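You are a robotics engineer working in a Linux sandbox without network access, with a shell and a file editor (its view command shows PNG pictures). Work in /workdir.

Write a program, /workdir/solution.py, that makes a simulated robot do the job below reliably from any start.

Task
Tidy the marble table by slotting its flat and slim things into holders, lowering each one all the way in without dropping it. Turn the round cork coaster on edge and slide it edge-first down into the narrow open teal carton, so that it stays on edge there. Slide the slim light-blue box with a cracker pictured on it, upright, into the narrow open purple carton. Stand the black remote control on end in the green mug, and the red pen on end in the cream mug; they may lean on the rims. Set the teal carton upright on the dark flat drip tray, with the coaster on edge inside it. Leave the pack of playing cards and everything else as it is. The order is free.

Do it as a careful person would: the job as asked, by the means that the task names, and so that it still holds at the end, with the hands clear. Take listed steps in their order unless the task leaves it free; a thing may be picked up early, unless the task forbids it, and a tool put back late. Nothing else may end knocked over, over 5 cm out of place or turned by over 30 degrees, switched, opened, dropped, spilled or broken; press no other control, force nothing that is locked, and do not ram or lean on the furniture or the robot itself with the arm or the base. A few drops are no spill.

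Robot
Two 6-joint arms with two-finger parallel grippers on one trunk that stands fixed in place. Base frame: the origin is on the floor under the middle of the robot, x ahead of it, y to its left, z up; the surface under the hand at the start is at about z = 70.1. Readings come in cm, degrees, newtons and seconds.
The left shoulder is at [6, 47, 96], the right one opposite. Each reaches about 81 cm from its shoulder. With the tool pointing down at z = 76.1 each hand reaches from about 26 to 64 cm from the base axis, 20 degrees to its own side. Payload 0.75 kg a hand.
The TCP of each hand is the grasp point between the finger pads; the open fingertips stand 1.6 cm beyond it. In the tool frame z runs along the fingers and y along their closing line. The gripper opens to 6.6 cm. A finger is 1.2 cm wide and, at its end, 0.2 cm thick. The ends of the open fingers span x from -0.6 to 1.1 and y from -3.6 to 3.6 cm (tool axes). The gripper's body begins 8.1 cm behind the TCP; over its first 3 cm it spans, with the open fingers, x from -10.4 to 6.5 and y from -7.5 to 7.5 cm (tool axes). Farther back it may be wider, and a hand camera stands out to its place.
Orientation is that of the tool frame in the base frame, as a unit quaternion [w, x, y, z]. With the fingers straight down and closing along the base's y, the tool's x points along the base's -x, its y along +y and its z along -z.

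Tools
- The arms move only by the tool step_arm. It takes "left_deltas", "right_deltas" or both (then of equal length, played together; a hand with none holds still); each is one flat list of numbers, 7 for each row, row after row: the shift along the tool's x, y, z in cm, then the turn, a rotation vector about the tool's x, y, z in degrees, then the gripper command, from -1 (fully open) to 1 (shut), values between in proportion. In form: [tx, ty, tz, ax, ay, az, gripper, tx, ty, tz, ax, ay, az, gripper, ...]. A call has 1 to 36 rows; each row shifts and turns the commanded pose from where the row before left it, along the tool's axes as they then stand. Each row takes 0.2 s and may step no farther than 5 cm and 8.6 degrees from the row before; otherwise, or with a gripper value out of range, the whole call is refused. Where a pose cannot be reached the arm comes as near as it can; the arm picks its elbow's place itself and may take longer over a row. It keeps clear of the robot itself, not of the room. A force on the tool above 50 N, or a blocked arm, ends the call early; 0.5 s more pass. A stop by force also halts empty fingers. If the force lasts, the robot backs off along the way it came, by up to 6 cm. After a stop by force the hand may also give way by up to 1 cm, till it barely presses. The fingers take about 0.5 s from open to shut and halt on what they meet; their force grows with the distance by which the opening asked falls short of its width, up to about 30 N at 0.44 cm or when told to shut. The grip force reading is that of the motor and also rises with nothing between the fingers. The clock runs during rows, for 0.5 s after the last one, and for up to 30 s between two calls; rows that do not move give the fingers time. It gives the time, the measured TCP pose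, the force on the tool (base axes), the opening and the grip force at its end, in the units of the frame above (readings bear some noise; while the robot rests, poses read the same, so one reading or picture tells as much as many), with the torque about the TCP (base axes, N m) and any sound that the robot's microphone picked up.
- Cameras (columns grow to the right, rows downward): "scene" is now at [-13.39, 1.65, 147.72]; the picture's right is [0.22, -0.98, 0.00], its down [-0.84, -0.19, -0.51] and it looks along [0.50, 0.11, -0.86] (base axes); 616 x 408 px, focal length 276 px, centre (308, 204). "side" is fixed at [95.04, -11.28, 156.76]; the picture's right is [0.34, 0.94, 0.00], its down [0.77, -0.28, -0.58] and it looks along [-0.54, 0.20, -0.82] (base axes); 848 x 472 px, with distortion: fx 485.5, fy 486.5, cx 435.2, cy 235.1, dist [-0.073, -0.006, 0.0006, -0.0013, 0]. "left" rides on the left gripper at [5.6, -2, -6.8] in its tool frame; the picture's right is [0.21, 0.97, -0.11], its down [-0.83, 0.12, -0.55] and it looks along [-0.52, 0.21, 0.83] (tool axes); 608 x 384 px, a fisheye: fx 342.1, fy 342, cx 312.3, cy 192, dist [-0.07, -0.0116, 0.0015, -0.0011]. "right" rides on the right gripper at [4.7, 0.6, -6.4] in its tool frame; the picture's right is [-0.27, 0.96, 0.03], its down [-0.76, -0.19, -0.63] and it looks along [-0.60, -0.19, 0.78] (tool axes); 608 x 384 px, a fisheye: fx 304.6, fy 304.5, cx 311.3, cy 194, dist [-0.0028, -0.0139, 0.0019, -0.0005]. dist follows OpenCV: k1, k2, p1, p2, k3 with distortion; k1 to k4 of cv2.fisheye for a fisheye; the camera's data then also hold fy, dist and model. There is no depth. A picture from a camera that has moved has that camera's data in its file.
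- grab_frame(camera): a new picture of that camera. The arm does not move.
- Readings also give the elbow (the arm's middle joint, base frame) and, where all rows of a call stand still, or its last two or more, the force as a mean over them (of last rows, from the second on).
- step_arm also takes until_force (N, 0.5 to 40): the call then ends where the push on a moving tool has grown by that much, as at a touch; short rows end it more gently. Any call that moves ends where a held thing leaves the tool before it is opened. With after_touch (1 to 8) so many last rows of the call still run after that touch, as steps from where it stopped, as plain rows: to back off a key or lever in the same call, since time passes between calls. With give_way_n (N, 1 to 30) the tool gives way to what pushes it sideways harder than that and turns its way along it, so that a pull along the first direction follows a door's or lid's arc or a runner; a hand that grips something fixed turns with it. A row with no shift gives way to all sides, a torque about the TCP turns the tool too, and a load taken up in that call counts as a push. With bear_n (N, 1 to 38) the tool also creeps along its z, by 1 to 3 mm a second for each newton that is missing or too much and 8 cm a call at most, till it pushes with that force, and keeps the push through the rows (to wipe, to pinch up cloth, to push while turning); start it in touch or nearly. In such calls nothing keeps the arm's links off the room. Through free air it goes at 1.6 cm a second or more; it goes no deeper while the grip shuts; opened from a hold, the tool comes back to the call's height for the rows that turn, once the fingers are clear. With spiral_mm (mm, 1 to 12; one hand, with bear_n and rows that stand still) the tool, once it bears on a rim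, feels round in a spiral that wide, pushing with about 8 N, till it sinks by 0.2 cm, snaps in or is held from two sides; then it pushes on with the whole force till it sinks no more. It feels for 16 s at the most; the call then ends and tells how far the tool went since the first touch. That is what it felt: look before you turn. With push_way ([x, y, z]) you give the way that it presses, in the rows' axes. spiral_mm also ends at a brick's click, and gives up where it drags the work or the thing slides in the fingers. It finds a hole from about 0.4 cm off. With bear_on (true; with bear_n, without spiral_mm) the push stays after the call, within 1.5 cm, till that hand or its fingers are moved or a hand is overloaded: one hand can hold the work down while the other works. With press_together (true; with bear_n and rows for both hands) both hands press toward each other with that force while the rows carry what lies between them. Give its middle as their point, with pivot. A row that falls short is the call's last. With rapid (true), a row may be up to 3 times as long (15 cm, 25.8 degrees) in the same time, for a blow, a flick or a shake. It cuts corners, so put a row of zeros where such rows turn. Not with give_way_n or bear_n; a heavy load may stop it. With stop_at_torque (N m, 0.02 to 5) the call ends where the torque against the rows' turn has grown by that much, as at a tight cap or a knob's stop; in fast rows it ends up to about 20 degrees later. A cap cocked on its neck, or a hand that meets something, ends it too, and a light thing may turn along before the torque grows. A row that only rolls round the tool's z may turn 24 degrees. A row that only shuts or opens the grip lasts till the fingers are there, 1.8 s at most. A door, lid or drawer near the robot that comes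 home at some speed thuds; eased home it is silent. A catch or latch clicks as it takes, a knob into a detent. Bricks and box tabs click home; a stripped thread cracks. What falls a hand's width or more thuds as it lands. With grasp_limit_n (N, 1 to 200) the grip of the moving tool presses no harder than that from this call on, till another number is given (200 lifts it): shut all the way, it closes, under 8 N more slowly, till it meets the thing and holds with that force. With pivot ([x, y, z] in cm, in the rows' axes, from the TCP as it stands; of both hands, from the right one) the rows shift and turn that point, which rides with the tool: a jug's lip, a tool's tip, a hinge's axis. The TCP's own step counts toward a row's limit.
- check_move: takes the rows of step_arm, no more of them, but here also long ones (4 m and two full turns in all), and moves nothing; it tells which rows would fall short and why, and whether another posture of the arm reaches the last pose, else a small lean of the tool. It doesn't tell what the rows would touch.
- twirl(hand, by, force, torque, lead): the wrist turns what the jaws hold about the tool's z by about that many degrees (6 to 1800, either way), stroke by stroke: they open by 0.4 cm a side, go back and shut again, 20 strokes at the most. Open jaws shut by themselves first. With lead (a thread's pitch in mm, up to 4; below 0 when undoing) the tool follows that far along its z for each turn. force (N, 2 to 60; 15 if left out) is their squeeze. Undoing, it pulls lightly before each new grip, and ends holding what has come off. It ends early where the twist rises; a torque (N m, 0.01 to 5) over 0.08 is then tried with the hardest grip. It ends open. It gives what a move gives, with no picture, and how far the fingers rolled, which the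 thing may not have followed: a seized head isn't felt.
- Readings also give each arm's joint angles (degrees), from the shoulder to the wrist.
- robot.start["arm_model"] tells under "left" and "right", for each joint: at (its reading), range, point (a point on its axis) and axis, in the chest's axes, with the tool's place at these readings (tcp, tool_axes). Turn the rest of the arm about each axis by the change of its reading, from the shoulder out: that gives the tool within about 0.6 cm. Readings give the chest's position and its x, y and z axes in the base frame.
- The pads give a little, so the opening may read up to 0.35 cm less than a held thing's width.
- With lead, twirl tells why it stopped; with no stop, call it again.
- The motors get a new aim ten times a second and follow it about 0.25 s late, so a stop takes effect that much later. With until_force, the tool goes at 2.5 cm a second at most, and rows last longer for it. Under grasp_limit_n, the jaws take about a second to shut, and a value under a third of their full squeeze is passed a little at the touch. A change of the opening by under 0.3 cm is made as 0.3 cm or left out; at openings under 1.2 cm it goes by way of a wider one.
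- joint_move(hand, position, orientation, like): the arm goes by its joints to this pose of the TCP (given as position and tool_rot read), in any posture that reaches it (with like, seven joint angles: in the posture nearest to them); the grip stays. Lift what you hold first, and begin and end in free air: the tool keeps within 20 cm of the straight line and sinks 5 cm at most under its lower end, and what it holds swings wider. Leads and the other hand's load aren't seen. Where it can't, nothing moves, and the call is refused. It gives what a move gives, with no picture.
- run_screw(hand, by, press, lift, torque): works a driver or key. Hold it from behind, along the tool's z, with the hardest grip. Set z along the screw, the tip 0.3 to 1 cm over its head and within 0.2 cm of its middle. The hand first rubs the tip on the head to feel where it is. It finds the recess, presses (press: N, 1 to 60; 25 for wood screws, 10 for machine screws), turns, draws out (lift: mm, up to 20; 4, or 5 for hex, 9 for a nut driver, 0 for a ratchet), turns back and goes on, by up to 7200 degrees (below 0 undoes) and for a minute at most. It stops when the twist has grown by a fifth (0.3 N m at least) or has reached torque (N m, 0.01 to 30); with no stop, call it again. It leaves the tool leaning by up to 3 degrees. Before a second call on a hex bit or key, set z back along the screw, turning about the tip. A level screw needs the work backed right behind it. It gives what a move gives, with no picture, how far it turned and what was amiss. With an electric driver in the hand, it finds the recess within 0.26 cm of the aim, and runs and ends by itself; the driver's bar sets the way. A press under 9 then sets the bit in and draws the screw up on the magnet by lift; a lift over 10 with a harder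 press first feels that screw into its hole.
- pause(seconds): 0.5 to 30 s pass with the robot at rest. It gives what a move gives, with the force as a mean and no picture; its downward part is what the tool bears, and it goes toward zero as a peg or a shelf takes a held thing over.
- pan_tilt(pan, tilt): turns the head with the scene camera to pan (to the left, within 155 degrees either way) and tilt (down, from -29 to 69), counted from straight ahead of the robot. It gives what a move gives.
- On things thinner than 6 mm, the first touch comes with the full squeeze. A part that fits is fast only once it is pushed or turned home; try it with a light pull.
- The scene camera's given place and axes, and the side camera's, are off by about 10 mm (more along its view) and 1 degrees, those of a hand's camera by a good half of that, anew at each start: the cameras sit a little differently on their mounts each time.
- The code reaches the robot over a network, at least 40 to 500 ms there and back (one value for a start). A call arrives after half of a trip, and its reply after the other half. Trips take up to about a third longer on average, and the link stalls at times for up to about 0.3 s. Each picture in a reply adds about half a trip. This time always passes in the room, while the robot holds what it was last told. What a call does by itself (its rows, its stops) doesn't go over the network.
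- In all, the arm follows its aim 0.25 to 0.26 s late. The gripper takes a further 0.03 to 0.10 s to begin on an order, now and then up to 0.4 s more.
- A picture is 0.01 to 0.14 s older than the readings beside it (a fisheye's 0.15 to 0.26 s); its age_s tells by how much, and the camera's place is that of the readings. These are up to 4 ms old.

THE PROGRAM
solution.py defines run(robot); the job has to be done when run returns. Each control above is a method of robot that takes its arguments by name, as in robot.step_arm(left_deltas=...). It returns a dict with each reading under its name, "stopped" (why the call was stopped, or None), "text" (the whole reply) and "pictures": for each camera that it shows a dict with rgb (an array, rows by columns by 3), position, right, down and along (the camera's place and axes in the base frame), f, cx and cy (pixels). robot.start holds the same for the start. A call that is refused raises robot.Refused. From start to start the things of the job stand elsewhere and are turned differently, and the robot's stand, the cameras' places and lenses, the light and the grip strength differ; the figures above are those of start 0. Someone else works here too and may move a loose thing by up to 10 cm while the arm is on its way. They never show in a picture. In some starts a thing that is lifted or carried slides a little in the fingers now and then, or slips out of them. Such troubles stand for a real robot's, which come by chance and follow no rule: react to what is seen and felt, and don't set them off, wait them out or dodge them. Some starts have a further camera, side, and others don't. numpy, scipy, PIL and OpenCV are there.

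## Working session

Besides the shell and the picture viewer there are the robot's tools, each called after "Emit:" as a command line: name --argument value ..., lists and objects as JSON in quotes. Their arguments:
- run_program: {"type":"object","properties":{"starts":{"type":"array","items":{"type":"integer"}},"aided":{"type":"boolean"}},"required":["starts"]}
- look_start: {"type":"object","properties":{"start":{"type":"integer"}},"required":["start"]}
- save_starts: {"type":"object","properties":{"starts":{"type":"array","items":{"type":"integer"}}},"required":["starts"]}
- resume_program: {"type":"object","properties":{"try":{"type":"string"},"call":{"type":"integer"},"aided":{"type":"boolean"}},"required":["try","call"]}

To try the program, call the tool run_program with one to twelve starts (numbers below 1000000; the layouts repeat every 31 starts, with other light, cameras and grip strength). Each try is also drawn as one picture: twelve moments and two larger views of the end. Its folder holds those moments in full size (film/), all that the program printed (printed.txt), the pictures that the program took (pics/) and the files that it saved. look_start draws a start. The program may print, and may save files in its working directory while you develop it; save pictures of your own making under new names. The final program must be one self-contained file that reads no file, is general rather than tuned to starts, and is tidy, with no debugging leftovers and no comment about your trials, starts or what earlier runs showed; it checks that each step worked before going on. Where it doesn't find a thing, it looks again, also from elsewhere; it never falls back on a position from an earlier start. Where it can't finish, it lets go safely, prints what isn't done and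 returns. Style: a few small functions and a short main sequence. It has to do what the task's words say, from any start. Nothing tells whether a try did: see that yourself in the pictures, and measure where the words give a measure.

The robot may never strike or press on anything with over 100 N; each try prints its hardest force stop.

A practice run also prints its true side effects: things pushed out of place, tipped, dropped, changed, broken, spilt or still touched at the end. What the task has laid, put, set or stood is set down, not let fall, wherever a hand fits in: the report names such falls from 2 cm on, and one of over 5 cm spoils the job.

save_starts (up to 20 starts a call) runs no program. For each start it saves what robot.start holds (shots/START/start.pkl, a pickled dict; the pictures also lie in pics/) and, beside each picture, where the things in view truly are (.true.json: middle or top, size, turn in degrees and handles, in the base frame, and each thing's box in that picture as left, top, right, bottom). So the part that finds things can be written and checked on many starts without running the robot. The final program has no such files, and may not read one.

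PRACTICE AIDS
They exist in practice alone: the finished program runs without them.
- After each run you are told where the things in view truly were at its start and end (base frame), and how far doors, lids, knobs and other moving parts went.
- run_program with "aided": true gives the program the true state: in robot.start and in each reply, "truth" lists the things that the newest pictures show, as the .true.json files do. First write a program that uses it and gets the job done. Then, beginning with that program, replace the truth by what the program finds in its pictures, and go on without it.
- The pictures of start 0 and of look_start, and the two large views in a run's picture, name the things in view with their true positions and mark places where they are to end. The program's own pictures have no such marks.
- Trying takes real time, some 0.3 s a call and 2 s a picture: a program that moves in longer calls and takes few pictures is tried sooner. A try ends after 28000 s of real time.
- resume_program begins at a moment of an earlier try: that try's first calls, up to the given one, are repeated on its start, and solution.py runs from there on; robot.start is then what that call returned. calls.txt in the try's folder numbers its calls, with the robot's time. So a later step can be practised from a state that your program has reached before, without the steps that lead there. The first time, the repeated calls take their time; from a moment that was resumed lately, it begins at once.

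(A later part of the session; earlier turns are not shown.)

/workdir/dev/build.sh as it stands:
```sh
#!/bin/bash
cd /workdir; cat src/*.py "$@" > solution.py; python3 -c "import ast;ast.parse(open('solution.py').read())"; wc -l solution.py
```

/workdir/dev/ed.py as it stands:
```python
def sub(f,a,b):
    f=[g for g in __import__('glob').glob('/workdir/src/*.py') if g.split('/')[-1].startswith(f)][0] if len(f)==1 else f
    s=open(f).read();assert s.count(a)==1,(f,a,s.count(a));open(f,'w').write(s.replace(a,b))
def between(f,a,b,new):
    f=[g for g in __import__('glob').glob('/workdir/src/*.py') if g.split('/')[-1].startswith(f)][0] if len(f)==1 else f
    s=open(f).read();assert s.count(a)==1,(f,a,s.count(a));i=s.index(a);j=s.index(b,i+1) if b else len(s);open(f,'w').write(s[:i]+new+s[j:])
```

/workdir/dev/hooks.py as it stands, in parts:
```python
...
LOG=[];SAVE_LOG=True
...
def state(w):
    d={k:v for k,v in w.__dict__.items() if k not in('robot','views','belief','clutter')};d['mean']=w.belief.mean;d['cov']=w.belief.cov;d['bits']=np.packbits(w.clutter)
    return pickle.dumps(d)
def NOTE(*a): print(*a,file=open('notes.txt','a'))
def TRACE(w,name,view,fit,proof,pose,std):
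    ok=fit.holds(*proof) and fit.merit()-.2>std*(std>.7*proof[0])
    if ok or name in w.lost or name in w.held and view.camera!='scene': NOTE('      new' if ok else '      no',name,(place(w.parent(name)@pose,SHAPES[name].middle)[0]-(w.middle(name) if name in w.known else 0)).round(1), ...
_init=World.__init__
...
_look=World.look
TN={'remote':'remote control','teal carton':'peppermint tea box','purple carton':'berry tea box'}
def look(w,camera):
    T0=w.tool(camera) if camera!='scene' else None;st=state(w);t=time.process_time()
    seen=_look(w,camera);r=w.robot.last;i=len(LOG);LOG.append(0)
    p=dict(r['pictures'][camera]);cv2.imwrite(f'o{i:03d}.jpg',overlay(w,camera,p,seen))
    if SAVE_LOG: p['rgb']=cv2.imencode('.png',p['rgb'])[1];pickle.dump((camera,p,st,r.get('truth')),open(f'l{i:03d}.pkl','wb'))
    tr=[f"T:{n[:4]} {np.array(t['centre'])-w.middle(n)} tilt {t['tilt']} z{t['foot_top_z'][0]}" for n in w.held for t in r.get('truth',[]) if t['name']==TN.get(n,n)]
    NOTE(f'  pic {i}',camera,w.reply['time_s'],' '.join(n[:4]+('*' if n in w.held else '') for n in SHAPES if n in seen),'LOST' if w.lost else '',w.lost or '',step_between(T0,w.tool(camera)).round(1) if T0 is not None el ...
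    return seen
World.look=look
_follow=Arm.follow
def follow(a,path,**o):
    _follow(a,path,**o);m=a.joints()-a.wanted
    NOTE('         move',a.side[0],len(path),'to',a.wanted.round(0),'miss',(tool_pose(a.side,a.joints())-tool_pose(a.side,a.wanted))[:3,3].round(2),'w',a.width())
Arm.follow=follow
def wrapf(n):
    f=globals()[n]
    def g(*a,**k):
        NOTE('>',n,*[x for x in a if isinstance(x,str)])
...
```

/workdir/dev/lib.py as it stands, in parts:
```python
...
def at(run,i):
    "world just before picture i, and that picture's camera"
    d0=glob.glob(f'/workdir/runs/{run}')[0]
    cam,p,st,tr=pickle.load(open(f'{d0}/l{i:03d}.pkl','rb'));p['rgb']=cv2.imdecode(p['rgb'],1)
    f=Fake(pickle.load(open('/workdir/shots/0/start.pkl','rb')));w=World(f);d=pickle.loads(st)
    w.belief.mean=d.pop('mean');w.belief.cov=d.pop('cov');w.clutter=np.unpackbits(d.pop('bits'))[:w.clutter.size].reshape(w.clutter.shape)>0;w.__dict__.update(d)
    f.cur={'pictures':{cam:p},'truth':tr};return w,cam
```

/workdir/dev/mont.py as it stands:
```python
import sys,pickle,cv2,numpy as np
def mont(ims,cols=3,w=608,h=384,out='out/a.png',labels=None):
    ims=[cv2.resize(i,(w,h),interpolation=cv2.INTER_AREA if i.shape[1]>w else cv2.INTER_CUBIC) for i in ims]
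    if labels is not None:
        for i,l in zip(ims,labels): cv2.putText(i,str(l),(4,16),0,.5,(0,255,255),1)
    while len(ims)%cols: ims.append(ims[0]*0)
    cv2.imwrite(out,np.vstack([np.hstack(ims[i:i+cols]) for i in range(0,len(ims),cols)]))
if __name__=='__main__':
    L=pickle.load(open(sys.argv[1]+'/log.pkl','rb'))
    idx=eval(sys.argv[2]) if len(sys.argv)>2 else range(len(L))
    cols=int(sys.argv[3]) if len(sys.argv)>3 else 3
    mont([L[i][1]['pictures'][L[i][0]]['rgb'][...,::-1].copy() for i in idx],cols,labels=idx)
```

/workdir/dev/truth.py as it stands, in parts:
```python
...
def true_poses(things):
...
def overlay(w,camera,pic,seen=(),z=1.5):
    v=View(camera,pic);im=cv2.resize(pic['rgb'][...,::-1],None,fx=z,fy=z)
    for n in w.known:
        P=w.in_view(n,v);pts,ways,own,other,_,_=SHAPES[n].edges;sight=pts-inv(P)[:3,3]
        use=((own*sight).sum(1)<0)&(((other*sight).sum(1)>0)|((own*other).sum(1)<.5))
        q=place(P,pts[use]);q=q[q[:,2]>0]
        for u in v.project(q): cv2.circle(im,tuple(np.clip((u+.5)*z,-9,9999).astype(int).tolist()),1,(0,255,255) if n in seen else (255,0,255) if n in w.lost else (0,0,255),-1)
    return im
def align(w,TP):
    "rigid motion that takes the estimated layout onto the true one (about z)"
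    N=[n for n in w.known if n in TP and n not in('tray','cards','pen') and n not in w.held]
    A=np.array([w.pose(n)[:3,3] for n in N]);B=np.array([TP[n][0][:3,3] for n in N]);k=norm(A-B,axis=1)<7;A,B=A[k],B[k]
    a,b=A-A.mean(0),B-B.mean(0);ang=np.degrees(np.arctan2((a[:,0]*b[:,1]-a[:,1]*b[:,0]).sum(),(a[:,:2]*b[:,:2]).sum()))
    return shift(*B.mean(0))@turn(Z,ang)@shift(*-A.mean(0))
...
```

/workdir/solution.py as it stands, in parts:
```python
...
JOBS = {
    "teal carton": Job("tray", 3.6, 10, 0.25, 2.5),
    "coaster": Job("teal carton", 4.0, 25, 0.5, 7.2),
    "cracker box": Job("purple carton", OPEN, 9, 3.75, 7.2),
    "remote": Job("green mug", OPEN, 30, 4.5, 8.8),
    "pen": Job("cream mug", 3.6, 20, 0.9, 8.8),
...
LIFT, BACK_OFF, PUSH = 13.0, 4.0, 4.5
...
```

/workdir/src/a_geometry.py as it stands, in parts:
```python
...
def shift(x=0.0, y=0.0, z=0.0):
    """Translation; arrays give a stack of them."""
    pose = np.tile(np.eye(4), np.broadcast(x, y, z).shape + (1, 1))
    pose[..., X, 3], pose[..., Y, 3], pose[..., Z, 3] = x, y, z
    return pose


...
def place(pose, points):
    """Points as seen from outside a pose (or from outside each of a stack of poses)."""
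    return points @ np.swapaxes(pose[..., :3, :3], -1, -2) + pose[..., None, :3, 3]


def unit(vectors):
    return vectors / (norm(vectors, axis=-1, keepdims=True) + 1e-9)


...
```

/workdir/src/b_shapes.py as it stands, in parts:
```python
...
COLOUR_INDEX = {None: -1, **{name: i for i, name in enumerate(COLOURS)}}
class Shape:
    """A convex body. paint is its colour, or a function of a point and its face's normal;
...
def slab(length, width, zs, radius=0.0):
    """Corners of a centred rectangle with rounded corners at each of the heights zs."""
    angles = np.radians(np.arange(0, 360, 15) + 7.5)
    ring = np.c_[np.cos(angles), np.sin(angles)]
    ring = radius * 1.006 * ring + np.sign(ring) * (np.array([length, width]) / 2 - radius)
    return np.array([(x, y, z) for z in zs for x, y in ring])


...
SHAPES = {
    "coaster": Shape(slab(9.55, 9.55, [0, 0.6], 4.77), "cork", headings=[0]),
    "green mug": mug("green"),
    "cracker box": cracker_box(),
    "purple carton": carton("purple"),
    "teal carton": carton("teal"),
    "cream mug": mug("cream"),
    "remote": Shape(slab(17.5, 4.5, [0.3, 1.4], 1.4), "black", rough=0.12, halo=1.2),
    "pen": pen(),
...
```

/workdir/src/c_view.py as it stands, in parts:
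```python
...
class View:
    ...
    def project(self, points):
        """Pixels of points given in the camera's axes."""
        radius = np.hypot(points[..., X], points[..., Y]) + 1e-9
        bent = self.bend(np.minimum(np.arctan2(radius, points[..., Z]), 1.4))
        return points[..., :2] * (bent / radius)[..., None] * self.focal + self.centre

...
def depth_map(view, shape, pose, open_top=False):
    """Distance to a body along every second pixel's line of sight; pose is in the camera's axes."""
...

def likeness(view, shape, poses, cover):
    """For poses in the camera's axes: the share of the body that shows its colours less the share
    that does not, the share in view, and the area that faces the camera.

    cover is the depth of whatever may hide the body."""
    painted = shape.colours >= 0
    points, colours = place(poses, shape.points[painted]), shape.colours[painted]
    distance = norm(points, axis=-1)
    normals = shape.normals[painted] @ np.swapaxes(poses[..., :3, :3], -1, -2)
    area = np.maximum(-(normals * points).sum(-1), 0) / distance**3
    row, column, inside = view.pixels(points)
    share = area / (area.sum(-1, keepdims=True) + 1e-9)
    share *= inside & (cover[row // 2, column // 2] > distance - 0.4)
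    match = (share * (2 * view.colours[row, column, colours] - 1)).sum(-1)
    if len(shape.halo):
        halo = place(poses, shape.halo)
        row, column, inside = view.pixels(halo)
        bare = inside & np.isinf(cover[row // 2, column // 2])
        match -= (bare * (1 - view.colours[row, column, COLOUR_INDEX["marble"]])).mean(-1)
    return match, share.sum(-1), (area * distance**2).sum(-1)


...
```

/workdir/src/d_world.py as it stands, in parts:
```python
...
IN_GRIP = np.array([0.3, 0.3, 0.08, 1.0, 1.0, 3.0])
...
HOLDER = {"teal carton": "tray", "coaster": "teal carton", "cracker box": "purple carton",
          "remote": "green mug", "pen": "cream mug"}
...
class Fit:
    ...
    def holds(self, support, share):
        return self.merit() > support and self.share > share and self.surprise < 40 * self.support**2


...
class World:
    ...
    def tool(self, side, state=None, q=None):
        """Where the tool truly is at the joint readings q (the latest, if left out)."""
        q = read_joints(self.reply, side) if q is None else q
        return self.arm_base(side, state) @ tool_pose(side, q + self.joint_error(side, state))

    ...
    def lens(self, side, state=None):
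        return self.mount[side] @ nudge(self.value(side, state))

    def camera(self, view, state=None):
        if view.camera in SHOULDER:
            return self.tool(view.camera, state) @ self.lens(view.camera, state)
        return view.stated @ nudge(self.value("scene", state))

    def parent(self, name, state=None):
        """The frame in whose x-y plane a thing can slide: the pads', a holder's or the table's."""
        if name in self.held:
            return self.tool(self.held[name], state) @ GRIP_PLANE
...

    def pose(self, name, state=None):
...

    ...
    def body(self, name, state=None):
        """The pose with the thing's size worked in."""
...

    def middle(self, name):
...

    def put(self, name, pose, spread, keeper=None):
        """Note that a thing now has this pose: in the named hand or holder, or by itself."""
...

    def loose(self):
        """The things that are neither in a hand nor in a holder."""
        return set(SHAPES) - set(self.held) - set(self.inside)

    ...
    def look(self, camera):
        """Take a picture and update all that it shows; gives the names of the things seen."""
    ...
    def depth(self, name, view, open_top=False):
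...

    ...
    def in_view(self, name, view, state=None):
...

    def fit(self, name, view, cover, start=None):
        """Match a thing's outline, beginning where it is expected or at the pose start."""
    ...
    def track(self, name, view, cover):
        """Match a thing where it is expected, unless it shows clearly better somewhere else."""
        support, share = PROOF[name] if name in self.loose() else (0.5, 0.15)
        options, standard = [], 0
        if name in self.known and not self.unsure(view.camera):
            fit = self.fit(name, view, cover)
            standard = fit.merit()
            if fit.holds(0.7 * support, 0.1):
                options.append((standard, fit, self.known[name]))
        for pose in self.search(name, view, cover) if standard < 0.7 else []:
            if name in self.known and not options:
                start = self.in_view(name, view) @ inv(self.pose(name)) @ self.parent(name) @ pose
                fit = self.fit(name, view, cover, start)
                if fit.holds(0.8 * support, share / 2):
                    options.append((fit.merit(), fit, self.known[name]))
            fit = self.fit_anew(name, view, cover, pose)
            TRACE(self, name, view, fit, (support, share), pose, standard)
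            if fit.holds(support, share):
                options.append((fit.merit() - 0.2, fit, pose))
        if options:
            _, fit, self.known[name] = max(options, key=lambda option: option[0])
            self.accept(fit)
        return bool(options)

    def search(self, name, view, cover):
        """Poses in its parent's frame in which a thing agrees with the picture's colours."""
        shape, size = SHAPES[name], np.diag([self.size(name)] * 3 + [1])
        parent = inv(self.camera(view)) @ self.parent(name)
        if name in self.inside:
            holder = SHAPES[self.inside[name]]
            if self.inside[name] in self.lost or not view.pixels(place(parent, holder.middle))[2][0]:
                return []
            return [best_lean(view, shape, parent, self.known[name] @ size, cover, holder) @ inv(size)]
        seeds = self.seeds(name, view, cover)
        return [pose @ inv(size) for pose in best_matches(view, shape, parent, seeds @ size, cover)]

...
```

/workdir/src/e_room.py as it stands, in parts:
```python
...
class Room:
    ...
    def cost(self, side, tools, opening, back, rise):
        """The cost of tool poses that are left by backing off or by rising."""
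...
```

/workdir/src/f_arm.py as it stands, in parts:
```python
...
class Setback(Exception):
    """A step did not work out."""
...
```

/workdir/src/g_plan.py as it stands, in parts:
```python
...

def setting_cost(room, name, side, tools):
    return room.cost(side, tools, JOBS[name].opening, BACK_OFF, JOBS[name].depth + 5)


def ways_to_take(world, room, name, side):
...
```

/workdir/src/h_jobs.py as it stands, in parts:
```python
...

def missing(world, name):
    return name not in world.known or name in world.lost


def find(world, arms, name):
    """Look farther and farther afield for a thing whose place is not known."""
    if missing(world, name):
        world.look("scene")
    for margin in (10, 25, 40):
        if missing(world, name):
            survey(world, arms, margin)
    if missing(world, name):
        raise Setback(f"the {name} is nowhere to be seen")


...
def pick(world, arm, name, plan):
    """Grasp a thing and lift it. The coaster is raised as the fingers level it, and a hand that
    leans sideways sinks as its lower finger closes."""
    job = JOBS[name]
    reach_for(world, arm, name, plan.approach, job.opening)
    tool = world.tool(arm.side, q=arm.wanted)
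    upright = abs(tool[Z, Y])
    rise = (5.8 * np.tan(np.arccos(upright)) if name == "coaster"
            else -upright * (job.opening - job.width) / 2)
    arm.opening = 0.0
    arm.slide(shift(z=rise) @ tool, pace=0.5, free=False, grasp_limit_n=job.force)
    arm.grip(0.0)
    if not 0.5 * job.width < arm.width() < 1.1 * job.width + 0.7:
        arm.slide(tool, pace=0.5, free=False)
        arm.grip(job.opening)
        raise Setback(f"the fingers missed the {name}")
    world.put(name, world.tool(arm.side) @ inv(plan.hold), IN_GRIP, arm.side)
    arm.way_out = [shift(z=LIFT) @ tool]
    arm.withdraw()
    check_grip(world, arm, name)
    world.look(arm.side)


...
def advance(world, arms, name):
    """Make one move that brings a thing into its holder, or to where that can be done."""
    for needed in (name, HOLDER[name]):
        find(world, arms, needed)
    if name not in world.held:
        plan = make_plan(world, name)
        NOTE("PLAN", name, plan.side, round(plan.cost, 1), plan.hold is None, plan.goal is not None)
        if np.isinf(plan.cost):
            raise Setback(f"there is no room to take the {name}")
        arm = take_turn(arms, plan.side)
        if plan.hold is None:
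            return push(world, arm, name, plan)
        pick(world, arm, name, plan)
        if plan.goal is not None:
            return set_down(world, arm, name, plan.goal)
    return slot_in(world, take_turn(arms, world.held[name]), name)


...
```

View /workdir/out/a.png

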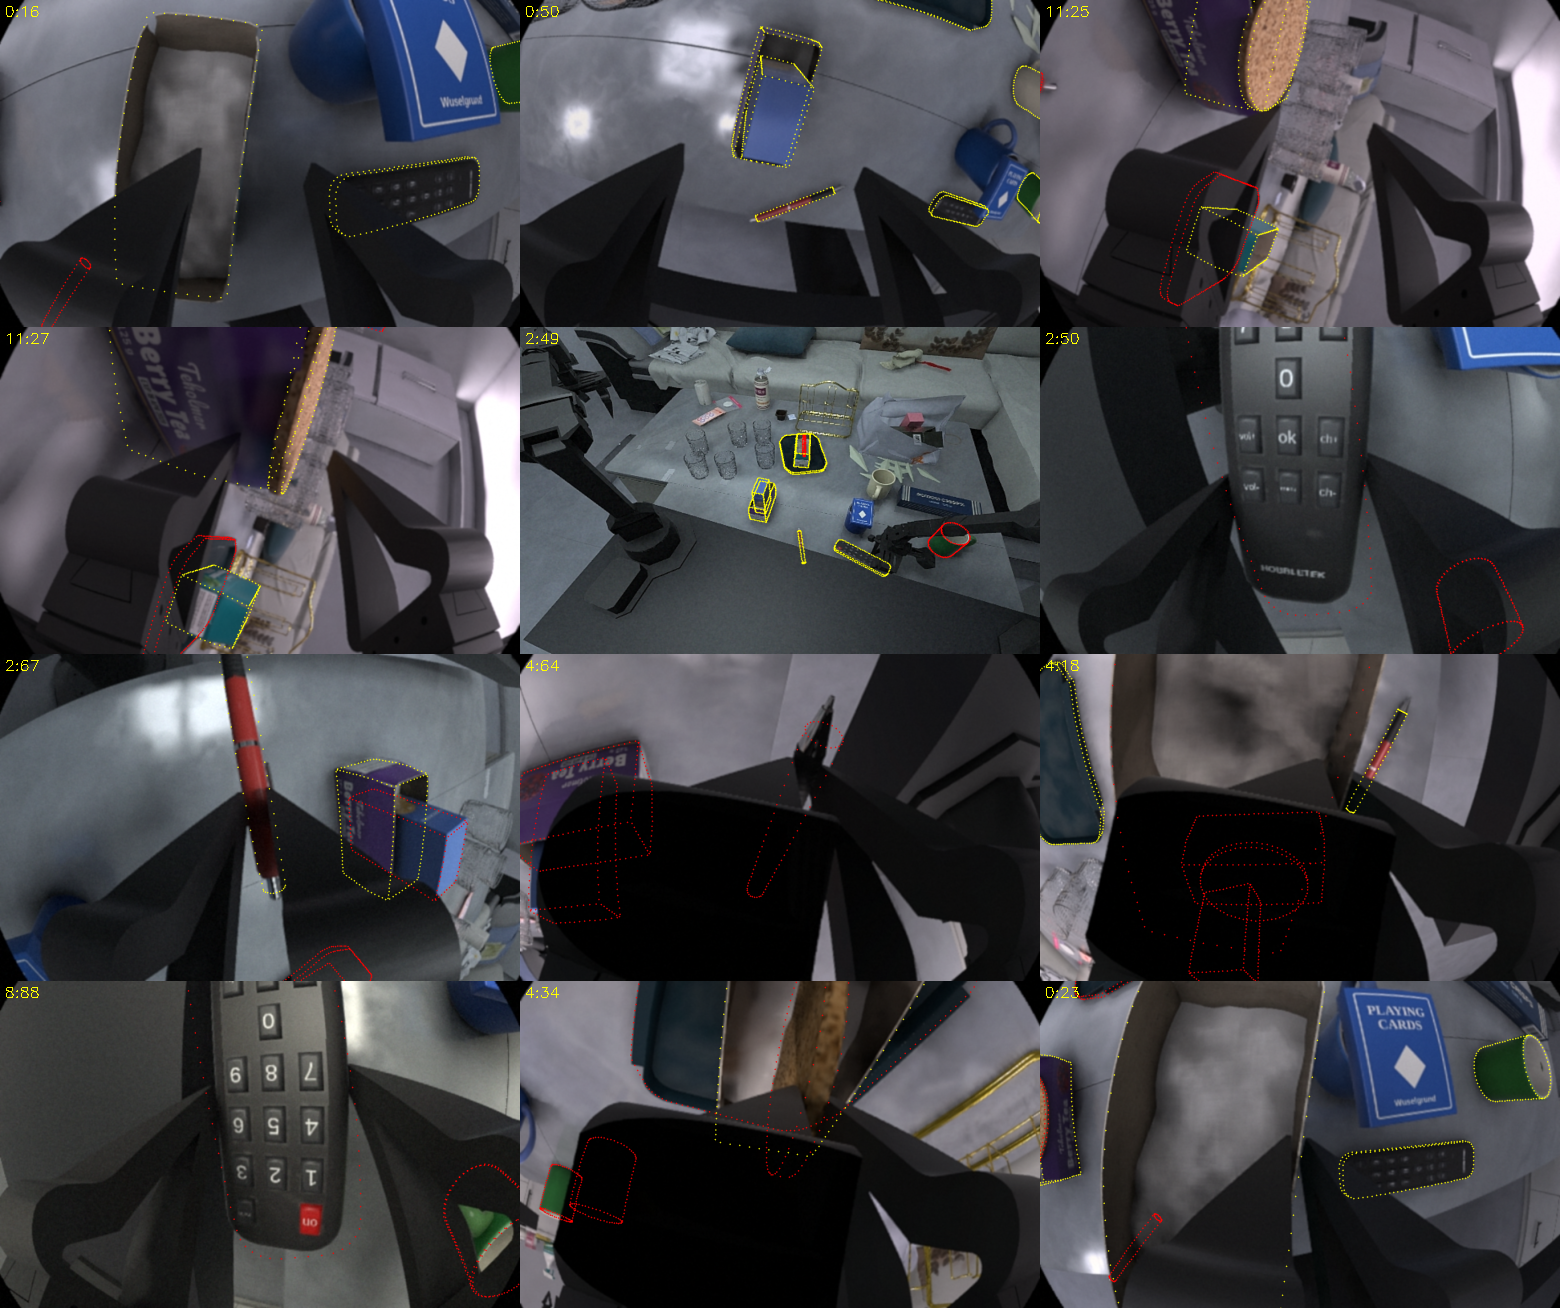

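```bash
cd /workdir && export OMP_NUM_THREADS=1 && cat > dev/rect.py <<'E'
exec(open('/workdir/dev/lib.py').read())
ims=[]
for name,z,runs in (('remote',1.1,['012_start1','013_start3','013_start4','013_start0']),('pen',.5,['012_start1','013_start3','013_start4','013_start8'])):
  for run in runs:
    best=None
    for i in range(14,70):
        try: w,c=at(run,i)
        except Exception: break
        if c=='scene' or name not in w.loose(): continue
        E=inv(w.pose(name))@w.tool(c)@w.lens(c);e=E[:3,3];sc_=e[2]/norm(e)-norm(e)/150-3*max(0,.75+E[:3,2]@unit(e))-(inv(E)[1,3]>1)*.3
        if best is None or sc_>best[0]: best=(sc_,i,e)
    w,c=at(run,best[1]);w.look(c);v=w.views[c];p=w.robot.cur['pictures'][c];print(run,best)
    xs,ys=np.meshgrid(np.arange(-380,380)/40,-np.arange(-120,120)/40)
    uv=v.project(place(w.in_view(name,v),np.stack([xs,ys,0*xs+z],-1).reshape(-1,3))).reshape(240,760,2).astype(np.float32)
    im=cv2.remap(p['rgb'][...,::-1],uv,None,cv2.INTER_CUBIC);im=(255*(im/255)**.7).astype(np.uint8)
    for q in SHAPES[name].edges[0]: cv2.circle(im,(int(q[0]*40+380),int(120-q[1]*40)),0,(0,255,255))
    for x in range(-9,10): cv2.line(im,(x*40+380,0),(x*40+380,14 if x%5==0 else 6),(0,0,255))
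    ims.append(im)
mont(ims,2,760,240)
E
python3 dev/rect.py
```

```text
012_start1 (np.float64(0.7215256935789504), 48, array([10.31, -5.57, 25.23]))
013_start3 (np.float64(0.7115990741964758), 44, array([-8.32,  6.52, 16.52]))
013_start4 (np.float64(0.8388895326047263), 49, array([-4.81,  1.77, 13.55]))
013_start0 (np.float64(0.7602970882800564), 51, array([-7.49,  5.57, 20.75]))
012_start1 (np.float64(0.7461706575514006), 14, array([-6.2 , -1.97, 29.4 ]))
013_start3 (np.float64(0.915890600775452), 59, array([ 1.15,  1.31, 10.43]))
013_start4 (np.float64(0.709135014673542), 61, array([ 8.03,  5.62, 14.29]))
013_start8 (np.float64(0.7453374950394395), 18, array([-10.14,  -0.37,  26.08]))
```

View /workdir/out/a.png

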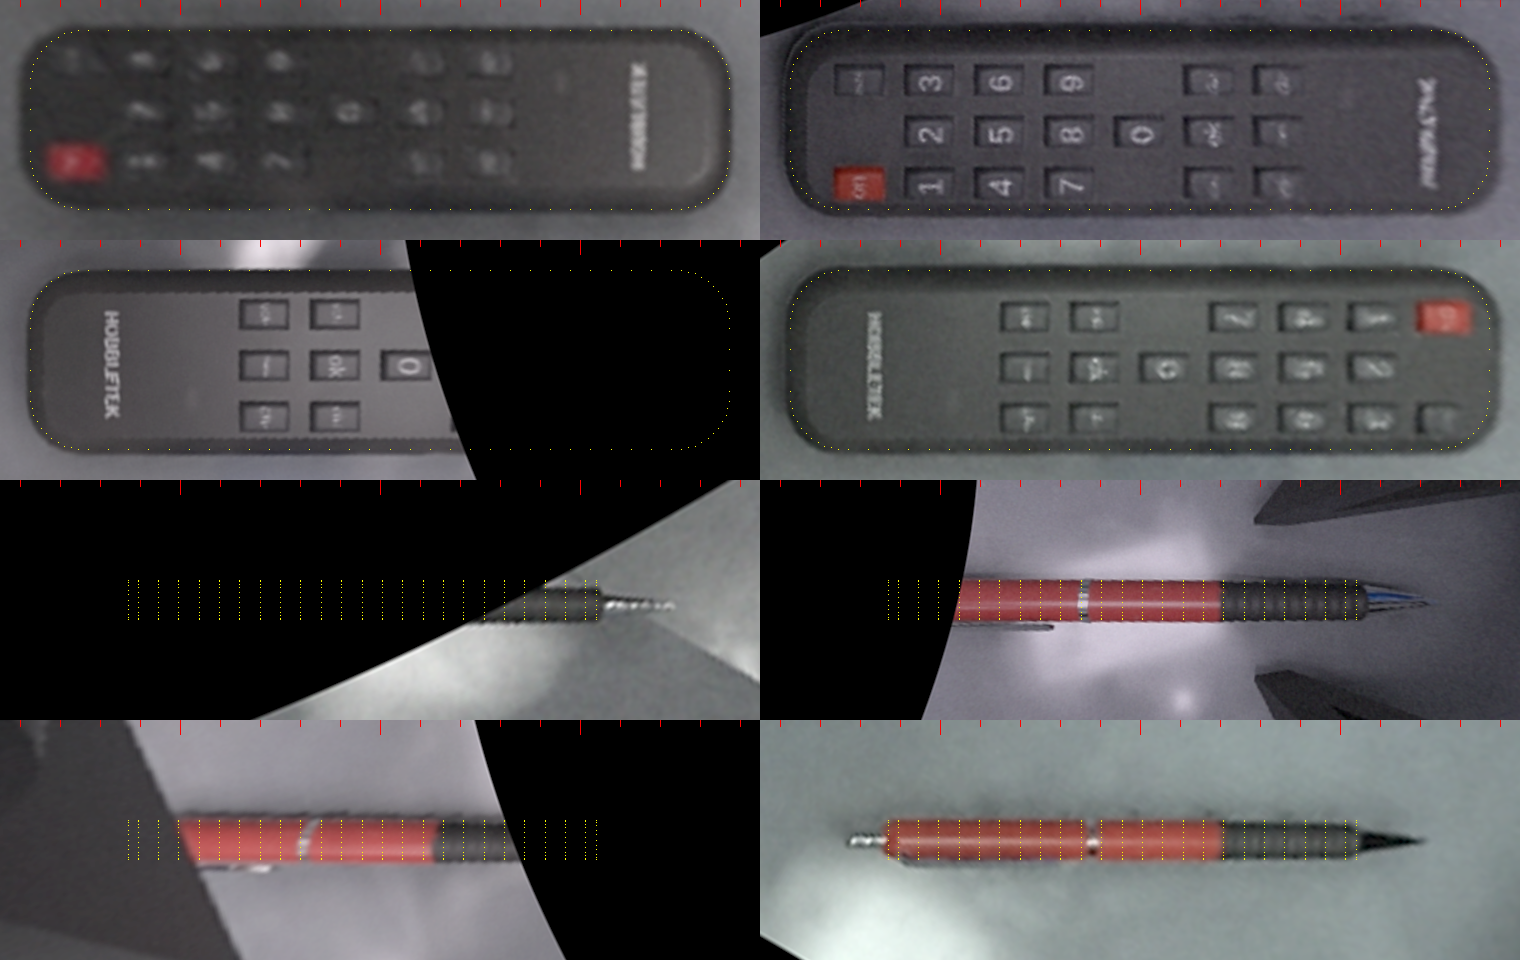

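```bash
cd /workdir && export OMP_NUM_THREADS=1 && python3 - <<'E'
exec(open('dev/ed.py').read())
sub('b','''    "remote": Shape(slab(17.5, 4.5, [0.3, 1.4], 1.4), "black", rough=0.12, halo=1.2),''','''    "remote": Shape(slab(17.6, 4.55, [0.3, 1.45], 1.4), "black", rough=0.12, halo=1.2),''')
sub('c','def likeness(','''def has_moved(view, shape, before, after):
    """Whether a body's colour shows beyond the pixels that it had before, or the table in them."""
    colours = view.colours[::2, ::2]
    gained = colours[after & ~before, shape.main_colour].sum()
    vacated = colours[before & ~after, COLOUR_INDEX["marble"]].sum()
    return gained + vacated > 0.12 * after.sum()


def likeness(''')
sub('d','''            if fit.holds(support, share):
                options''','''            if fit.holds(support, share) and self.may_be_at(name, view, cover, fit.pose):
                options''')
sub('d','''    def search(self''','''    def may_be_at(self, name, view, cover, pose):
        """A thing whose place is known does not count as moved just for being half hidden."""
        if self.missing(name) or name not in self.loose():
            return True
        shape = SHAPES[name]
        return has_moved(view, shape, self.depth(name, view) < cover, depth_map(view, shape, pose) < cover)

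    def search(self''')
sub('d','''    def loose(self):''','''    def missing(self, name):
        return name not in self.known or name in self.lost

    def loose(self):''')
between('h','def missing(','def find(','')
s=open('src/h_jobs.py').read().replace('missing(world, ','world.missing(');open('src/h_jobs.py','w').write(s)
sub('h','''    world.put(name, world.tool(arm.side) @ inv(plan.hold), IN_GRIP, arm.side)
''','''    x, _, z = (inv(world.tool(arm.side)) @ world.pose(name) @ plan.hold)[:3, 3]
    short = np.eye(4) if name == "coaster" else shift(x, 0, z)
    world.put(name, world.tool(arm.side) @ short @ inv(plan.hold), IN_GRIP, arm.side)
''')
sub('h','''    for needed in (name, HOLDER[name]):
        find(world, arms, needed)
''','''    for needed in [name, HOLDER[name]] + ["purple carton"] * (name == "coaster"):
        find(world, arms, needed)
    if name == "cracker box" and norm(world.middle("coaster") - world.middle("purple carton")) < 8:
        raise Setback("the coaster still covers the purple carton")
''')
sub('g','''def setting_cost(room, name, side, tools):
    return room.cost(side, tools, JOBS[name].opening, BACK_OFF, JOBS[name].depth + 5)''','''def setting_cost(room, name, side, tools):
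    """With its camera underneath, a hand cannot watch a thing go in."""
    blind = np.clip(-1.5 * tools[..., Z, X], 0, 0.8)
    return blind + room.cost(side, tools, JOBS[name].opening, BACK_OFF, JOBS[name].depth + 5)''')
between('dev/hooks.py','def TRACE','_init=','''def TRACE(w,name,view,fit,proof,pose,std):
    if name in w.lost: NOTE('      try',name,place(w.parent(name)@pose,SHAPES[name].middle)[0].round(1),'sup %.2f share %.2f match %.2f'%(fit.support,fit.share,fit.match))
''')
between('dev/hooks.py','def look(','World.look=look','''G=None
def look(w,camera):
    global G
    st=state(w);K=dict(w.known);B={k:w.middle(k) for k in K}
    seen=_look(w,camera);r=w.robot.last;i=len(LOG);LOG.append(0)
    p=dict(r['pictures'][camera]);cv2.imwrite(f'o{i:03d}.jpg',overlay(w,camera,p,seen))
    if SAVE_LOG: p['rgb']=cv2.imencode('.png',p['rgb'])[1];pickle.dump((camera,p,st,r.get('truth')),open(f'l{i:03d}.pkl','wb'))
    if i==13 and 'truth' in r: G=align(w,true_poses(w.robot.start['truth']))
    tr=[f'NEW {k} {(w.middle(k)-B.get(k,0)).round(1)}' for k in w.known if K.get(k) is not w.known[k] and k not in w.inside]
    for n,side in w.held.items():
        for t in r.get('truth',[]):
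            if t['name']==TN.get(n,n):
                c=place(inv(G@w.tool(side)),np.array([t['centre']]))[0];e=place(inv(w.tool(side))@w.body(n),SHAPES[n].middle*[0,0,1])[0]
                tr.append(f"T:{c.round(1)} err {(c-e).round(1)} tilt {t['tilt']} z{t['foot_top_z'][0]}")
    NOTE(f'  pic {i}',camera[0],round(w.reply['time_s']),' '.join(n[:4]+('*' if n in w.held else '') for n in SHAPES if n in seen),'LOST' if w.lost else '',w.lost or '',*tr)
    return seen
''')
E
dev/build.sh dev/hooks.py
```

```text
1656 solution.py
```

Emit:
run_program --starts '[5,6,7,8,9,10,12,13]' --aided true

```text
start 5: the program ran to its end; ended at 435 s after 218 calls; force stops 0; side effects: none; picture: runs/014_start5/film.png
truly, at the start (base frame, cm): remote control middle [30.4, 8.6, 72.2], turned 31.0 degrees; mug top [45.1, -6.6, 72.0], turned -82.0 degrees; pen middle [27.0, 41.7, 71.8], turned -96.0 degrees; mug top [59.4, 13.5, 72.0], turned 109.0 degrees; coaster middle [40.1, 50.4, 79.2], turned -84.0 degrees; tea carton top [42.6, 35.3, 71.6], turned -52.0 degrees; cracker box middle [40.0, 73.6, 77.7], turned 82.0 degrees; peppermint tea box middle [42.6, 35.3, 75.1], turned -52.0 degrees; drip tray middle [64.5, 41.8, 72.1], turned 81.0 degrees; pack of cards middle [41.8, 17.4, 81.7], turned -84.0 degrees; mug middle [45.4, -8.4, 76.1], turned -82.0 degrees; mug middle [45.1, 17.8, 76.1], turned 6.0 degrees; berry tea box middle [40.1, 50.4, 75.1], turned 6.0 degrees; mug middle [58.8, 15.2, 76.1], turned 109.0 degrees; crisp box middle [58.9, -7.5, 73.5], turned -113.0 degrees; embossed glass middle [56.7, 71.3, 76.2], turned -12.0 degrees
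truly, at the end (base frame, cm): remote control middle [46.8, -7.3, 80.1], turned 70.0 degrees; mug top [45.3, -6.8, 72.0], turned -83.0 degrees; pen middle [58.5, 13.1, 78.0], turned 175.0 degrees; mug top [59.4, 13.5, 72.0], turned 109.0 degrees; coaster middle [64.3, 40.9, 76.8], turned 93.0 degrees; tea carton top [64.1, 40.2, 71.9], turned -87.0 degrees; cracker box middle [39.2, 50.1, 78.0], turned -84.0 degrees; peppermint tea box middle [64.1, 40.2, 75.4], turned -87.0 degrees; drip tray middle [64.5, 41.8, 72.1], turned 81.0 degrees; berry tea box middle [40.1, 50.4, 75.1], turned 6.0 degrees; embossed glass middle [46.1, 88.7, 76.2], turned -27.0 degrees
truly, parts that move: tea box flap turns from 0 (shut) to 160 (open) degrees: 80 at the start, 80 to 80 on the way, 80 at the end

start 6: the program ran to its end; ended at 694 s after 331 calls; force stops 0; side effects: pen is still touched; picture: runs/014_start6/film.png
truly, at the start (base frame, cm): remote control middle [24.0, 6.5, 72.2], turned 16.0 degrees; pen middle [24.2, 25.9, 71.9], turned -59.0 degrees; mug top [51.8, 1.2, 72.1], turned 108.0 degrees; coaster middle [40.8, 43.8, 78.9], turned -97.0 degrees; cracker box middle [49.2, 68.1, 77.4], turned 171.0 degrees; tea carton top [40.8, 43.8, 71.6], turned -7.0 degrees; peppermint tea box middle [39.0, 26.0, 75.0], turned 63.0 degrees; drip tray middle [70.6, 28.0, 72.1], turned 170.0 degrees; pack of cards middle [35.3, 11.2, 81.8], turned -97.0 degrees; mug middle [38.6, 10.8, 76.1], turned -7.0 degrees; mug middle [28.0, -13.8, 76.1], turned -157.0 degrees; berry tea box middle [40.8, 43.8, 75.0], turned -7.0 degrees; mug middle [51.3, 2.9, 76.1], turned 108.0 degrees; crisp box middle [48.3, -19.1, 73.5], turned -72.0 degrees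; embossed glass middle [57.6, 58.0, 76.4], turned -15.0 degrees; folded paper middle [60.7, 2.4, 71.9], its own corners [[61.5, 8.7, 72.7], [59.4, -3.8, 71.4], [60.1, -3.9, 71.4], [62.0, 8.6, 72.7]], 100% lying open
truly, at the end (base frame, cm): remote control middle [30.2, -12.4, 80.1], turned -173.0 degrees; mug top [30.4, -14.0, 72.1], turned -145.0 degrees; pen middle [28.2, 73.0, 106.3], turned -129.0 degrees; coaster middle [69.9, 27.9, 76.6], turned -177.0 degrees; tea carton top [69.5, 28.2, 71.9], turned -178.0 degrees; cracker box middle [40.1, 43.7, 77.7], turned -97.0 degrees; peppermint tea box middle [69.5, 28.2, 75.3], turned -178.0 degrees; drip tray middle [70.6, 28.0, 72.1], turned 170.0 degrees
truly, parts that move: tea box flap turns from 0 (shut) to 160 (open) degrees: 80 at the start, 80 to 80 on the way, 80 at the end
Trying again: the pen caught on the cream mug
Trying again: the pen caught on the cream mug
Trying again: the pen caught on the cream mug
Trying again: the pen caught on the cream mug
Trying again: the pen caught on the cream mug
Trying again: the pen caught on the cream mug
Trying again: the pen caught on the cream mug
Not done: the pen is not in the cream mug.

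start 7: the program ran to its end; ended at 574 s after 287 calls; force stops 2, the hardest at 50 N; side effects: mug was pushed out of place; picture: runs/014_start7/film.png
truly, at the start (base frame, cm): remote control middle [32.0, -8.5, 72.3], turned -167.0 degrees; pen middle [28.2, 14.6, 71.9], turned 76.0 degrees; mug top [61.0, -6.2, 72.1], turned -112.0 degrees; coaster middle [43.6, 30.3, 79.4], turned -89.0 degrees; tea carton top [45.9, 10.0, 71.7], turned -149.0 degrees; cracker box middle [38.4, 49.3, 77.8], turned -96.0 degrees; tea carton top [43.6, 30.3, 71.7], turned 1.0 degrees; peppermint tea box middle [45.9, 10.0, 75.3], turned -149.0 degrees; drip tray middle [68.7, 19.8, 72.2], turned 103.0 degrees; pack of cards middle [42.4, -2.7, 81.9], turned -89.0 degrees; mug middle [45.7, -2.7, 76.2], turned 1.0 degrees; mug middle [34.7, -24.2, 76.2], turned -146.0 degrees; berry tea box middle [43.6, 30.3, 75.3], turned 1.0 degrees; embossed glass middle [65.3, 39.3, 76.7], turned 17.0 degrees; mug middle [60.3, -7.9, 76.2], turned -112.0 degrees; embossed glass middle [57.2, 52.6, 76.7], turned -59.0 degrees
truly, at the end (base frame, cm): remote control middle [41.2, -27.9, 80.2], turned 66.0 degrees; mug top [39.8, -27.3, 72.1], turned -160.0 degrees; pen middle [60.4, -7.2, 78.0], turned 108.0 degrees; coaster middle [66.7, 23.1, 77.0], turned 139.0 degrees; tea carton top [67.7, 22.4, 72.0], turned -42.0 degrees; cracker box middle [43.5, 30.5, 78.1], turned -89.0 degrees; tea carton top [43.6, 30.3, 71.7], turned 0.0 degrees; peppermint tea box middle [67.7, 22.4, 75.6], turned -42.0 degrees; drip tray middle [68.7, 19.8, 72.2], turned 103.0 degrees; embossed glass middle [55.4, 69.2, 76.7], turned -112.0 degrees
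Trying again: the right arm stopped: stopped in row 9 (right hand): the force on the tool passed its limit at 50 N (the readings are from after the stop); the commanded pose is now the measured one
Trying again: the right arm stopped: stopped in row 9 (right hand): the force on the tool passed its limit at 50 N (the readings are from after the stop); the commanded pose is now the measured one
Trying again: the green mug or the load has shifted

start 8: the program ran to its end; ended at 611 s after 309 calls; force stops 1, the hardest at 50 N; side effects: remote is still touched; picture: runs/014_start8/film.png
truly, at the start (base frame, cm): remote control middle [22.7, -15.4, 72.1], turned -179.0 degrees; mug top [39.9, -26.9, 71.9], turned 157.0 degrees; pen middle [28.0, 5.0, 71.7], turned -143.0 degrees; mug top [55.6, -10.0, 71.9], turned 138.0 degrees; coaster middle [33.6, 24.8, 78.9], turned -84.0 degrees; tea carton top [39.8, 6.4, 71.5], turned 82.0 degrees; cracker box middle [22.8, 37.5, 77.4], turned 177.0 degrees; tea carton top [33.6, 24.8, 71.5], turned 6.0 degrees; peppermint tea box middle [39.8, 6.4, 74.9], turned 82.0 degrees; drip tray middle [60.3, 21.0, 72.0], turned 27.0 degrees; pack of cards middle [35.5, -8.2, 81.6], turned -84.0 degrees; mug middle [38.7, -7.9, 76.0], turned 6.0 degrees; berry tea box middle [33.6, 24.8, 74.9], turned 6.0 degrees; mug middle [38.2, -26.2, 76.0], turned 157.0 degrees; embossed glass middle [55.6, 36.2, 76.5], turned 56.0 degrees; mug middle [54.3, -8.8, 76.0], turned 138.0 degrees
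truly, at the end (base frame, cm): remote control middle [22.7, -67.6, 108.5], turned 36.0 degrees; mug top [41.2, -25.8, 71.9], turned 159.0 degrees; pen middle [55.3, -9.2, 77.7], turned -71.0 degrees; mug top [55.6, -10.0, 71.9], turned 138.0 degrees; coaster middle [57.7, 21.9, 76.6], turned -152.0 degrees; tea carton top [58.5, 22.1, 71.8], turned 27.0 degrees; cracker box middle [34.4, 24.7, 77.7], turned -83.0 degrees; tea carton top [33.5, 24.4, 71.5], turned 5.0 degrees; peppermint tea box middle [58.5, 22.1, 75.2], turned 27.0 degrees; drip tray middle [60.3, 21.0, 72.0], turned 27.0 degrees; embossed glass middle [44.8, 63.1, 76.5], turned -72.0 degrees
truly, parts that move: tea box flap turns from 0 (shut) to 160 (open) degrees: 80 at the start, 80 to 80 on the way, 80 at the end
Trying again: the green mug or the load has shifted
Trying again: the remote caught on the green mug
Trying again: the green mug or the load has shifted
Trying again: the right arm stopped: stopped in row 17 (right hand): the force on the tool passed its limit at 50 N (the readings are from after the stop); the commanded pose is now the measured one
Trying again: the remote caught on the green mug
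Trying again: the remote caught on the green mug
Trying again: the remote caught on the green mug
Not done: the remote is not in the green mug.

start 9: the program ran to its end; ended at 460 s after 246 calls; force stops 0; side effects: crackers box broken; picture: runs/014_start9/film.png
truly, at the start (base frame, cm): remote control middle [31.7, -11.7, 70.4], turned -170.0 degrees; mug top [38.4, -29.5, 70.2], turned 91.0 degrees; pen middle [28.3, 15.6, 70.0], turned -78.0 degrees; mug top [56.9, -15.1, 70.2], turned 118.0 degrees; coaster middle [41.6, 23.8, 77.2], turned -90.0 degrees; tea carton top [47.0, 9.4, 69.8], turned -85.0 degrees; cracker box middle [38.8, 39.4, 75.7], turned -135.0 degrees; tea carton top [41.6, 23.8, 69.8], turned 0.0 degrees; peppermint tea box middle [47.0, 9.4, 73.2], turned -85.0 degrees; drip tray middle [60.7, 10.3, 70.3], turned -87.0 degrees; pack of cards middle [40.3, -9.2, 79.9], turned -90.0 degrees; berry tea box middle [41.6, 23.8, 73.2], turned 0.0 degrees; mug middle [43.6, -9.2, 74.3], turned 0.0 degrees; embossed glass middle [52.4, 43.0, 74.9], turned -16.0 degrees; embossed glass middle [62.6, 30.1, 74.9], turned -2.0 degrees; mug middle [56.1, -13.5, 74.3], turned 118.0 degrees
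truly, at the end (base frame, cm): remote control middle [37.7, -28.1, 78.3], turned 25.0 degrees; mug top [38.3, -29.5, 70.2], turned 90.0 degrees; pen middle [58.0, -12.9, 76.9], turned 65.0 degrees; mug top [56.9, -15.1, 70.2], turned 118.0 degrees; coaster middle [58.5, 13.5, 74.8], turned -87.0 degrees; tea carton top [58.9, 13.1, 70.1], turned -87.0 degrees; cracker box middle [41.8, 23.4, 75.9], turned 91.0 degrees; peppermint tea box middle [58.9, 13.1, 73.5], turned -87.0 degrees; drip tray middle [60.7, 10.3, 70.3], turned -87.0 degrees; embossed glass middle [48.7, 58.7, 74.9], turned -130.0 degrees
Trying again: the fingers did not get to the remote
Trying again: the remote has been moved

start 10: the program ran to its end; ended at 523 s after 261 calls; force stops 0; side effects: none; picture: runs/014_start10/film.png
truly, at the start (base frame, cm): remote control middle [33.5, -10.1, 70.4], turned 14.0 degrees; mug top [48.9, -20.9, 70.2], turned 103.0 degrees; pen middle [30.3, 10.0, 70.0], turned 99.0 degrees; mug top [59.0, -7.2, 70.2], turned 91.0 degrees; coaster middle [43.0, 29.6, 77.4], turned -86.0 degrees; tea carton top [44.8, 8.8, 69.8], turned -167.0 degrees; cracker box middle [41.3, 57.7, 75.8], turned -166.0 degrees; tea carton top [43.0, 29.6, 69.8], turned 4.0 degrees; peppermint tea box middle [44.8, 8.8, 73.3], turned -167.0 degrees; drip tray middle [63.5, 19.0, 70.3], turned -83.0 degrees; pack of cards middle [43.7, -3.5, 80.0], turned -86.0 degrees; berry tea box middle [43.0, 29.6, 73.3], turned 4.0 degrees; mug middle [47.0, -3.3, 74.3], turned 4.0 degrees; embossed glass middle [61.5, 39.2, 74.9], turned -2.0 degrees; mug middle [48.5, -19.2, 74.3], turned 103.0 degrees; embossed glass middle [52.7, 51.4, 74.9], turned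 29.0 degrees
truly, at the end (base frame, cm): remote control middle [49.3, -20.8, 79.0], turned 96.0 degrees; mug top [48.9, -20.9, 70.2], turned 103.0 degrees; pen middle [58.7, -6.2, 76.1], turned -104.0 degrees; mug top [59.0, -7.1, 70.2], turned 91.0 degrees; coaster middle [64.4, 18.4, 74.7], turned 57.0 degrees; tea carton top [63.4, 17.3, 70.1], turned 121.0 degrees; cracker box middle [43.2, 29.4, 76.1], turned 95.0 degrees; peppermint tea box middle [63.4, 17.3, 73.6], turned 121.0 degrees; drip tray middle [63.5, 19.0, 70.3], turned -83.0 degrees; embossed glass middle [50.8, 63.2, 74.9], turned -122.0 degrees
Trying again: the teal carton or the load has shifted
Trying again: the teal carton is not where it was
Trying again: the teal carton is not where it was

start 12: the program ran to its end; ended at 945 s after 422 calls; force stops 0; side effects: none; picture: runs/014_start12/film.png
truly, at the start (base frame, cm): remote control middle [25.7, -22.4, 71.3], turned -178.0 degrees; mug top [41.6, -32.5, 71.1], turned -82.0 degrees; pen middle [24.3, -2.3, 70.9], turned 97.0 degrees; mug top [57.1, -13.7, 71.1], turned -77.0 degrees; coaster middle [36.3, 17.8, 78.3], turned -84.0 degrees; tea carton top [36.4, 2.0, 70.7], turned -53.0 degrees; cracker box middle [28.4, 34.7, 76.7], turned -165.0 degrees; tea carton top [36.3, 17.8, 70.7], turned 6.0 degrees; peppermint tea box middle [36.4, 2.0, 74.2], turned -53.0 degrees; drip tray middle [64.2, 14.5, 71.2], turned 177.0 degrees; pack of cards middle [38.5, -15.2, 80.8], turned -84.0 degrees; mug middle [41.8, -14.8, 75.2], turned 6.0 degrees; embossed glass middle [49.2, 32.5, 75.8], turned 14.0 degrees; mug middle [57.5, -15.4, 75.2], turned -77.0 degrees; berry tea box middle [36.3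, 17.8, 74.2], turned 6.0 degrees; mug middle [41.9, -34.3, 75.2], turned -82.0 degrees
truly, at the end (base frame, cm): remote control middle [40.8, -33.2, 79.8], turned -127.0 degrees; mug top [41.7, -32.4, 71.1], turned -83.0 degrees; pen middle [56.4, -12.8, 76.9], turned -87.0 degrees; coaster middle [63.1, 16.3, 75.0], turned -167.0 degrees; tea carton top [63.1, 16.4, 71.0], turned -4.0 degrees; cracker box middle [36.6, 17.7, 77.0], turned 97.0 degrees; tea carton top [36.3, 17.8, 70.7], turned 6.0 degrees; peppermint tea box middle [63.1, 16.4, 74.5], turned -4.0 degrees; drip tray middle [64.2, 14.5, 71.2], turned 177.0 degrees; embossed glass middle [47.0, 58.7, 75.8], turned -106.0 degrees
Trying again: the remote is not where it was
Trying again: the remote is not where it was
Trying again: the remote is not where it was
Trying again: the remote is not where it was
Trying again: the remote is not where it was
Trying again: the remote is not where it was
Trying again: the remote is not where it was
Not done: the remote is not in the green mug.

start 13: the program ran to its end; ended at 386 s after 192 calls; force stops 0; side effects: none; picture: runs/014_start13/film.png
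truly, at the start (base frame, cm): remote control middle [31.2, -55.5, 71.9], turned 78.0 degrees; mug top [19.6, -68.6, 71.7], turned -30.0 degrees; pen middle [26.5, -34.9, 71.5], turned -10.0 degrees; coaster middle [37.7, -11.5, 78.6], turned -96.0 degrees; tea carton top [34.3, -24.8, 71.3], turned 173.0 degrees; cracker box middle [37.4, 4.8, 77.1], turned 113.0 degrees; tea carton top [37.7, -11.5, 71.3], turned -6.0 degrees; peppermint tea box middle [34.3, -24.8, 74.7], turned 173.0 degrees; drip tray middle [62.2, -26.6, 71.8], turned 155.0 degrees; pack of cards middle [32.5, -44.1, 81.5], turned -96.0 degrees; berry tea box middle [37.7, -11.5, 74.7], turned -6.0 degrees; mug middle [35.8, -44.5, 75.8], turned -6.0 degrees; embossed glass middle [51.0, 1.3, 76.4], turned 13.0 degrees; mug middle [46.9, -52.0, 75.8], turned -88.0 degrees; embossed glass middle [59.9, -6.0, 76.4], turned 18.0 degrees; mug middle [21.2, -69.5, 75.8], turned -30.0 degrees
truly, at the end (base frame, cm): remote control middle [19.2, -68.8, 80.5], turned 107.0 degrees; mug top [19.6, -68.6, 71.7], turned -30.0 degrees; pen middle [46.5, -50.9, 77.7], turned -115.0 degrees; mug top [46.9, -50.2, 71.7], turned -88.0 degrees; coaster middle [61.1, -26.6, 76.0], turned 96.0 degrees; tea carton top [60.0, -27.6, 71.6], turned 155.0 degrees; cracker box middle [37.5, -11.3, 77.3], turned -96.0 degrees; peppermint tea box middle [60.0, -27.6, 75.0], turned 155.0 degrees; drip tray middle [62.2, -26.6, 71.8], turned 155.0 degrees; mug middle [21.2, -69.5, 75.8], turned -30.0 degrees; pack of cards middle [32.5, -44.1, 81.5], turned -96.0 degrees; crisp box middle [47.0, -74.8, 73.1], turned -104.0 degrees; mug middle [35.8, -44.5, 75.8], turned -6.0 degrees; mug middle [46.9, -52.0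, 75.8], turned -88.0 degrees; tea box flap middle [64.6, -69.0, 85.3], turned to 75.1 degrees (shut 0.0, open 160.0)
truly, parts that move: tea box flap turns from 0 (shut) to 160 (open) degrees: 75.1 at the start, 75.1 to 75.1 on the way, 75.1 at the end
```

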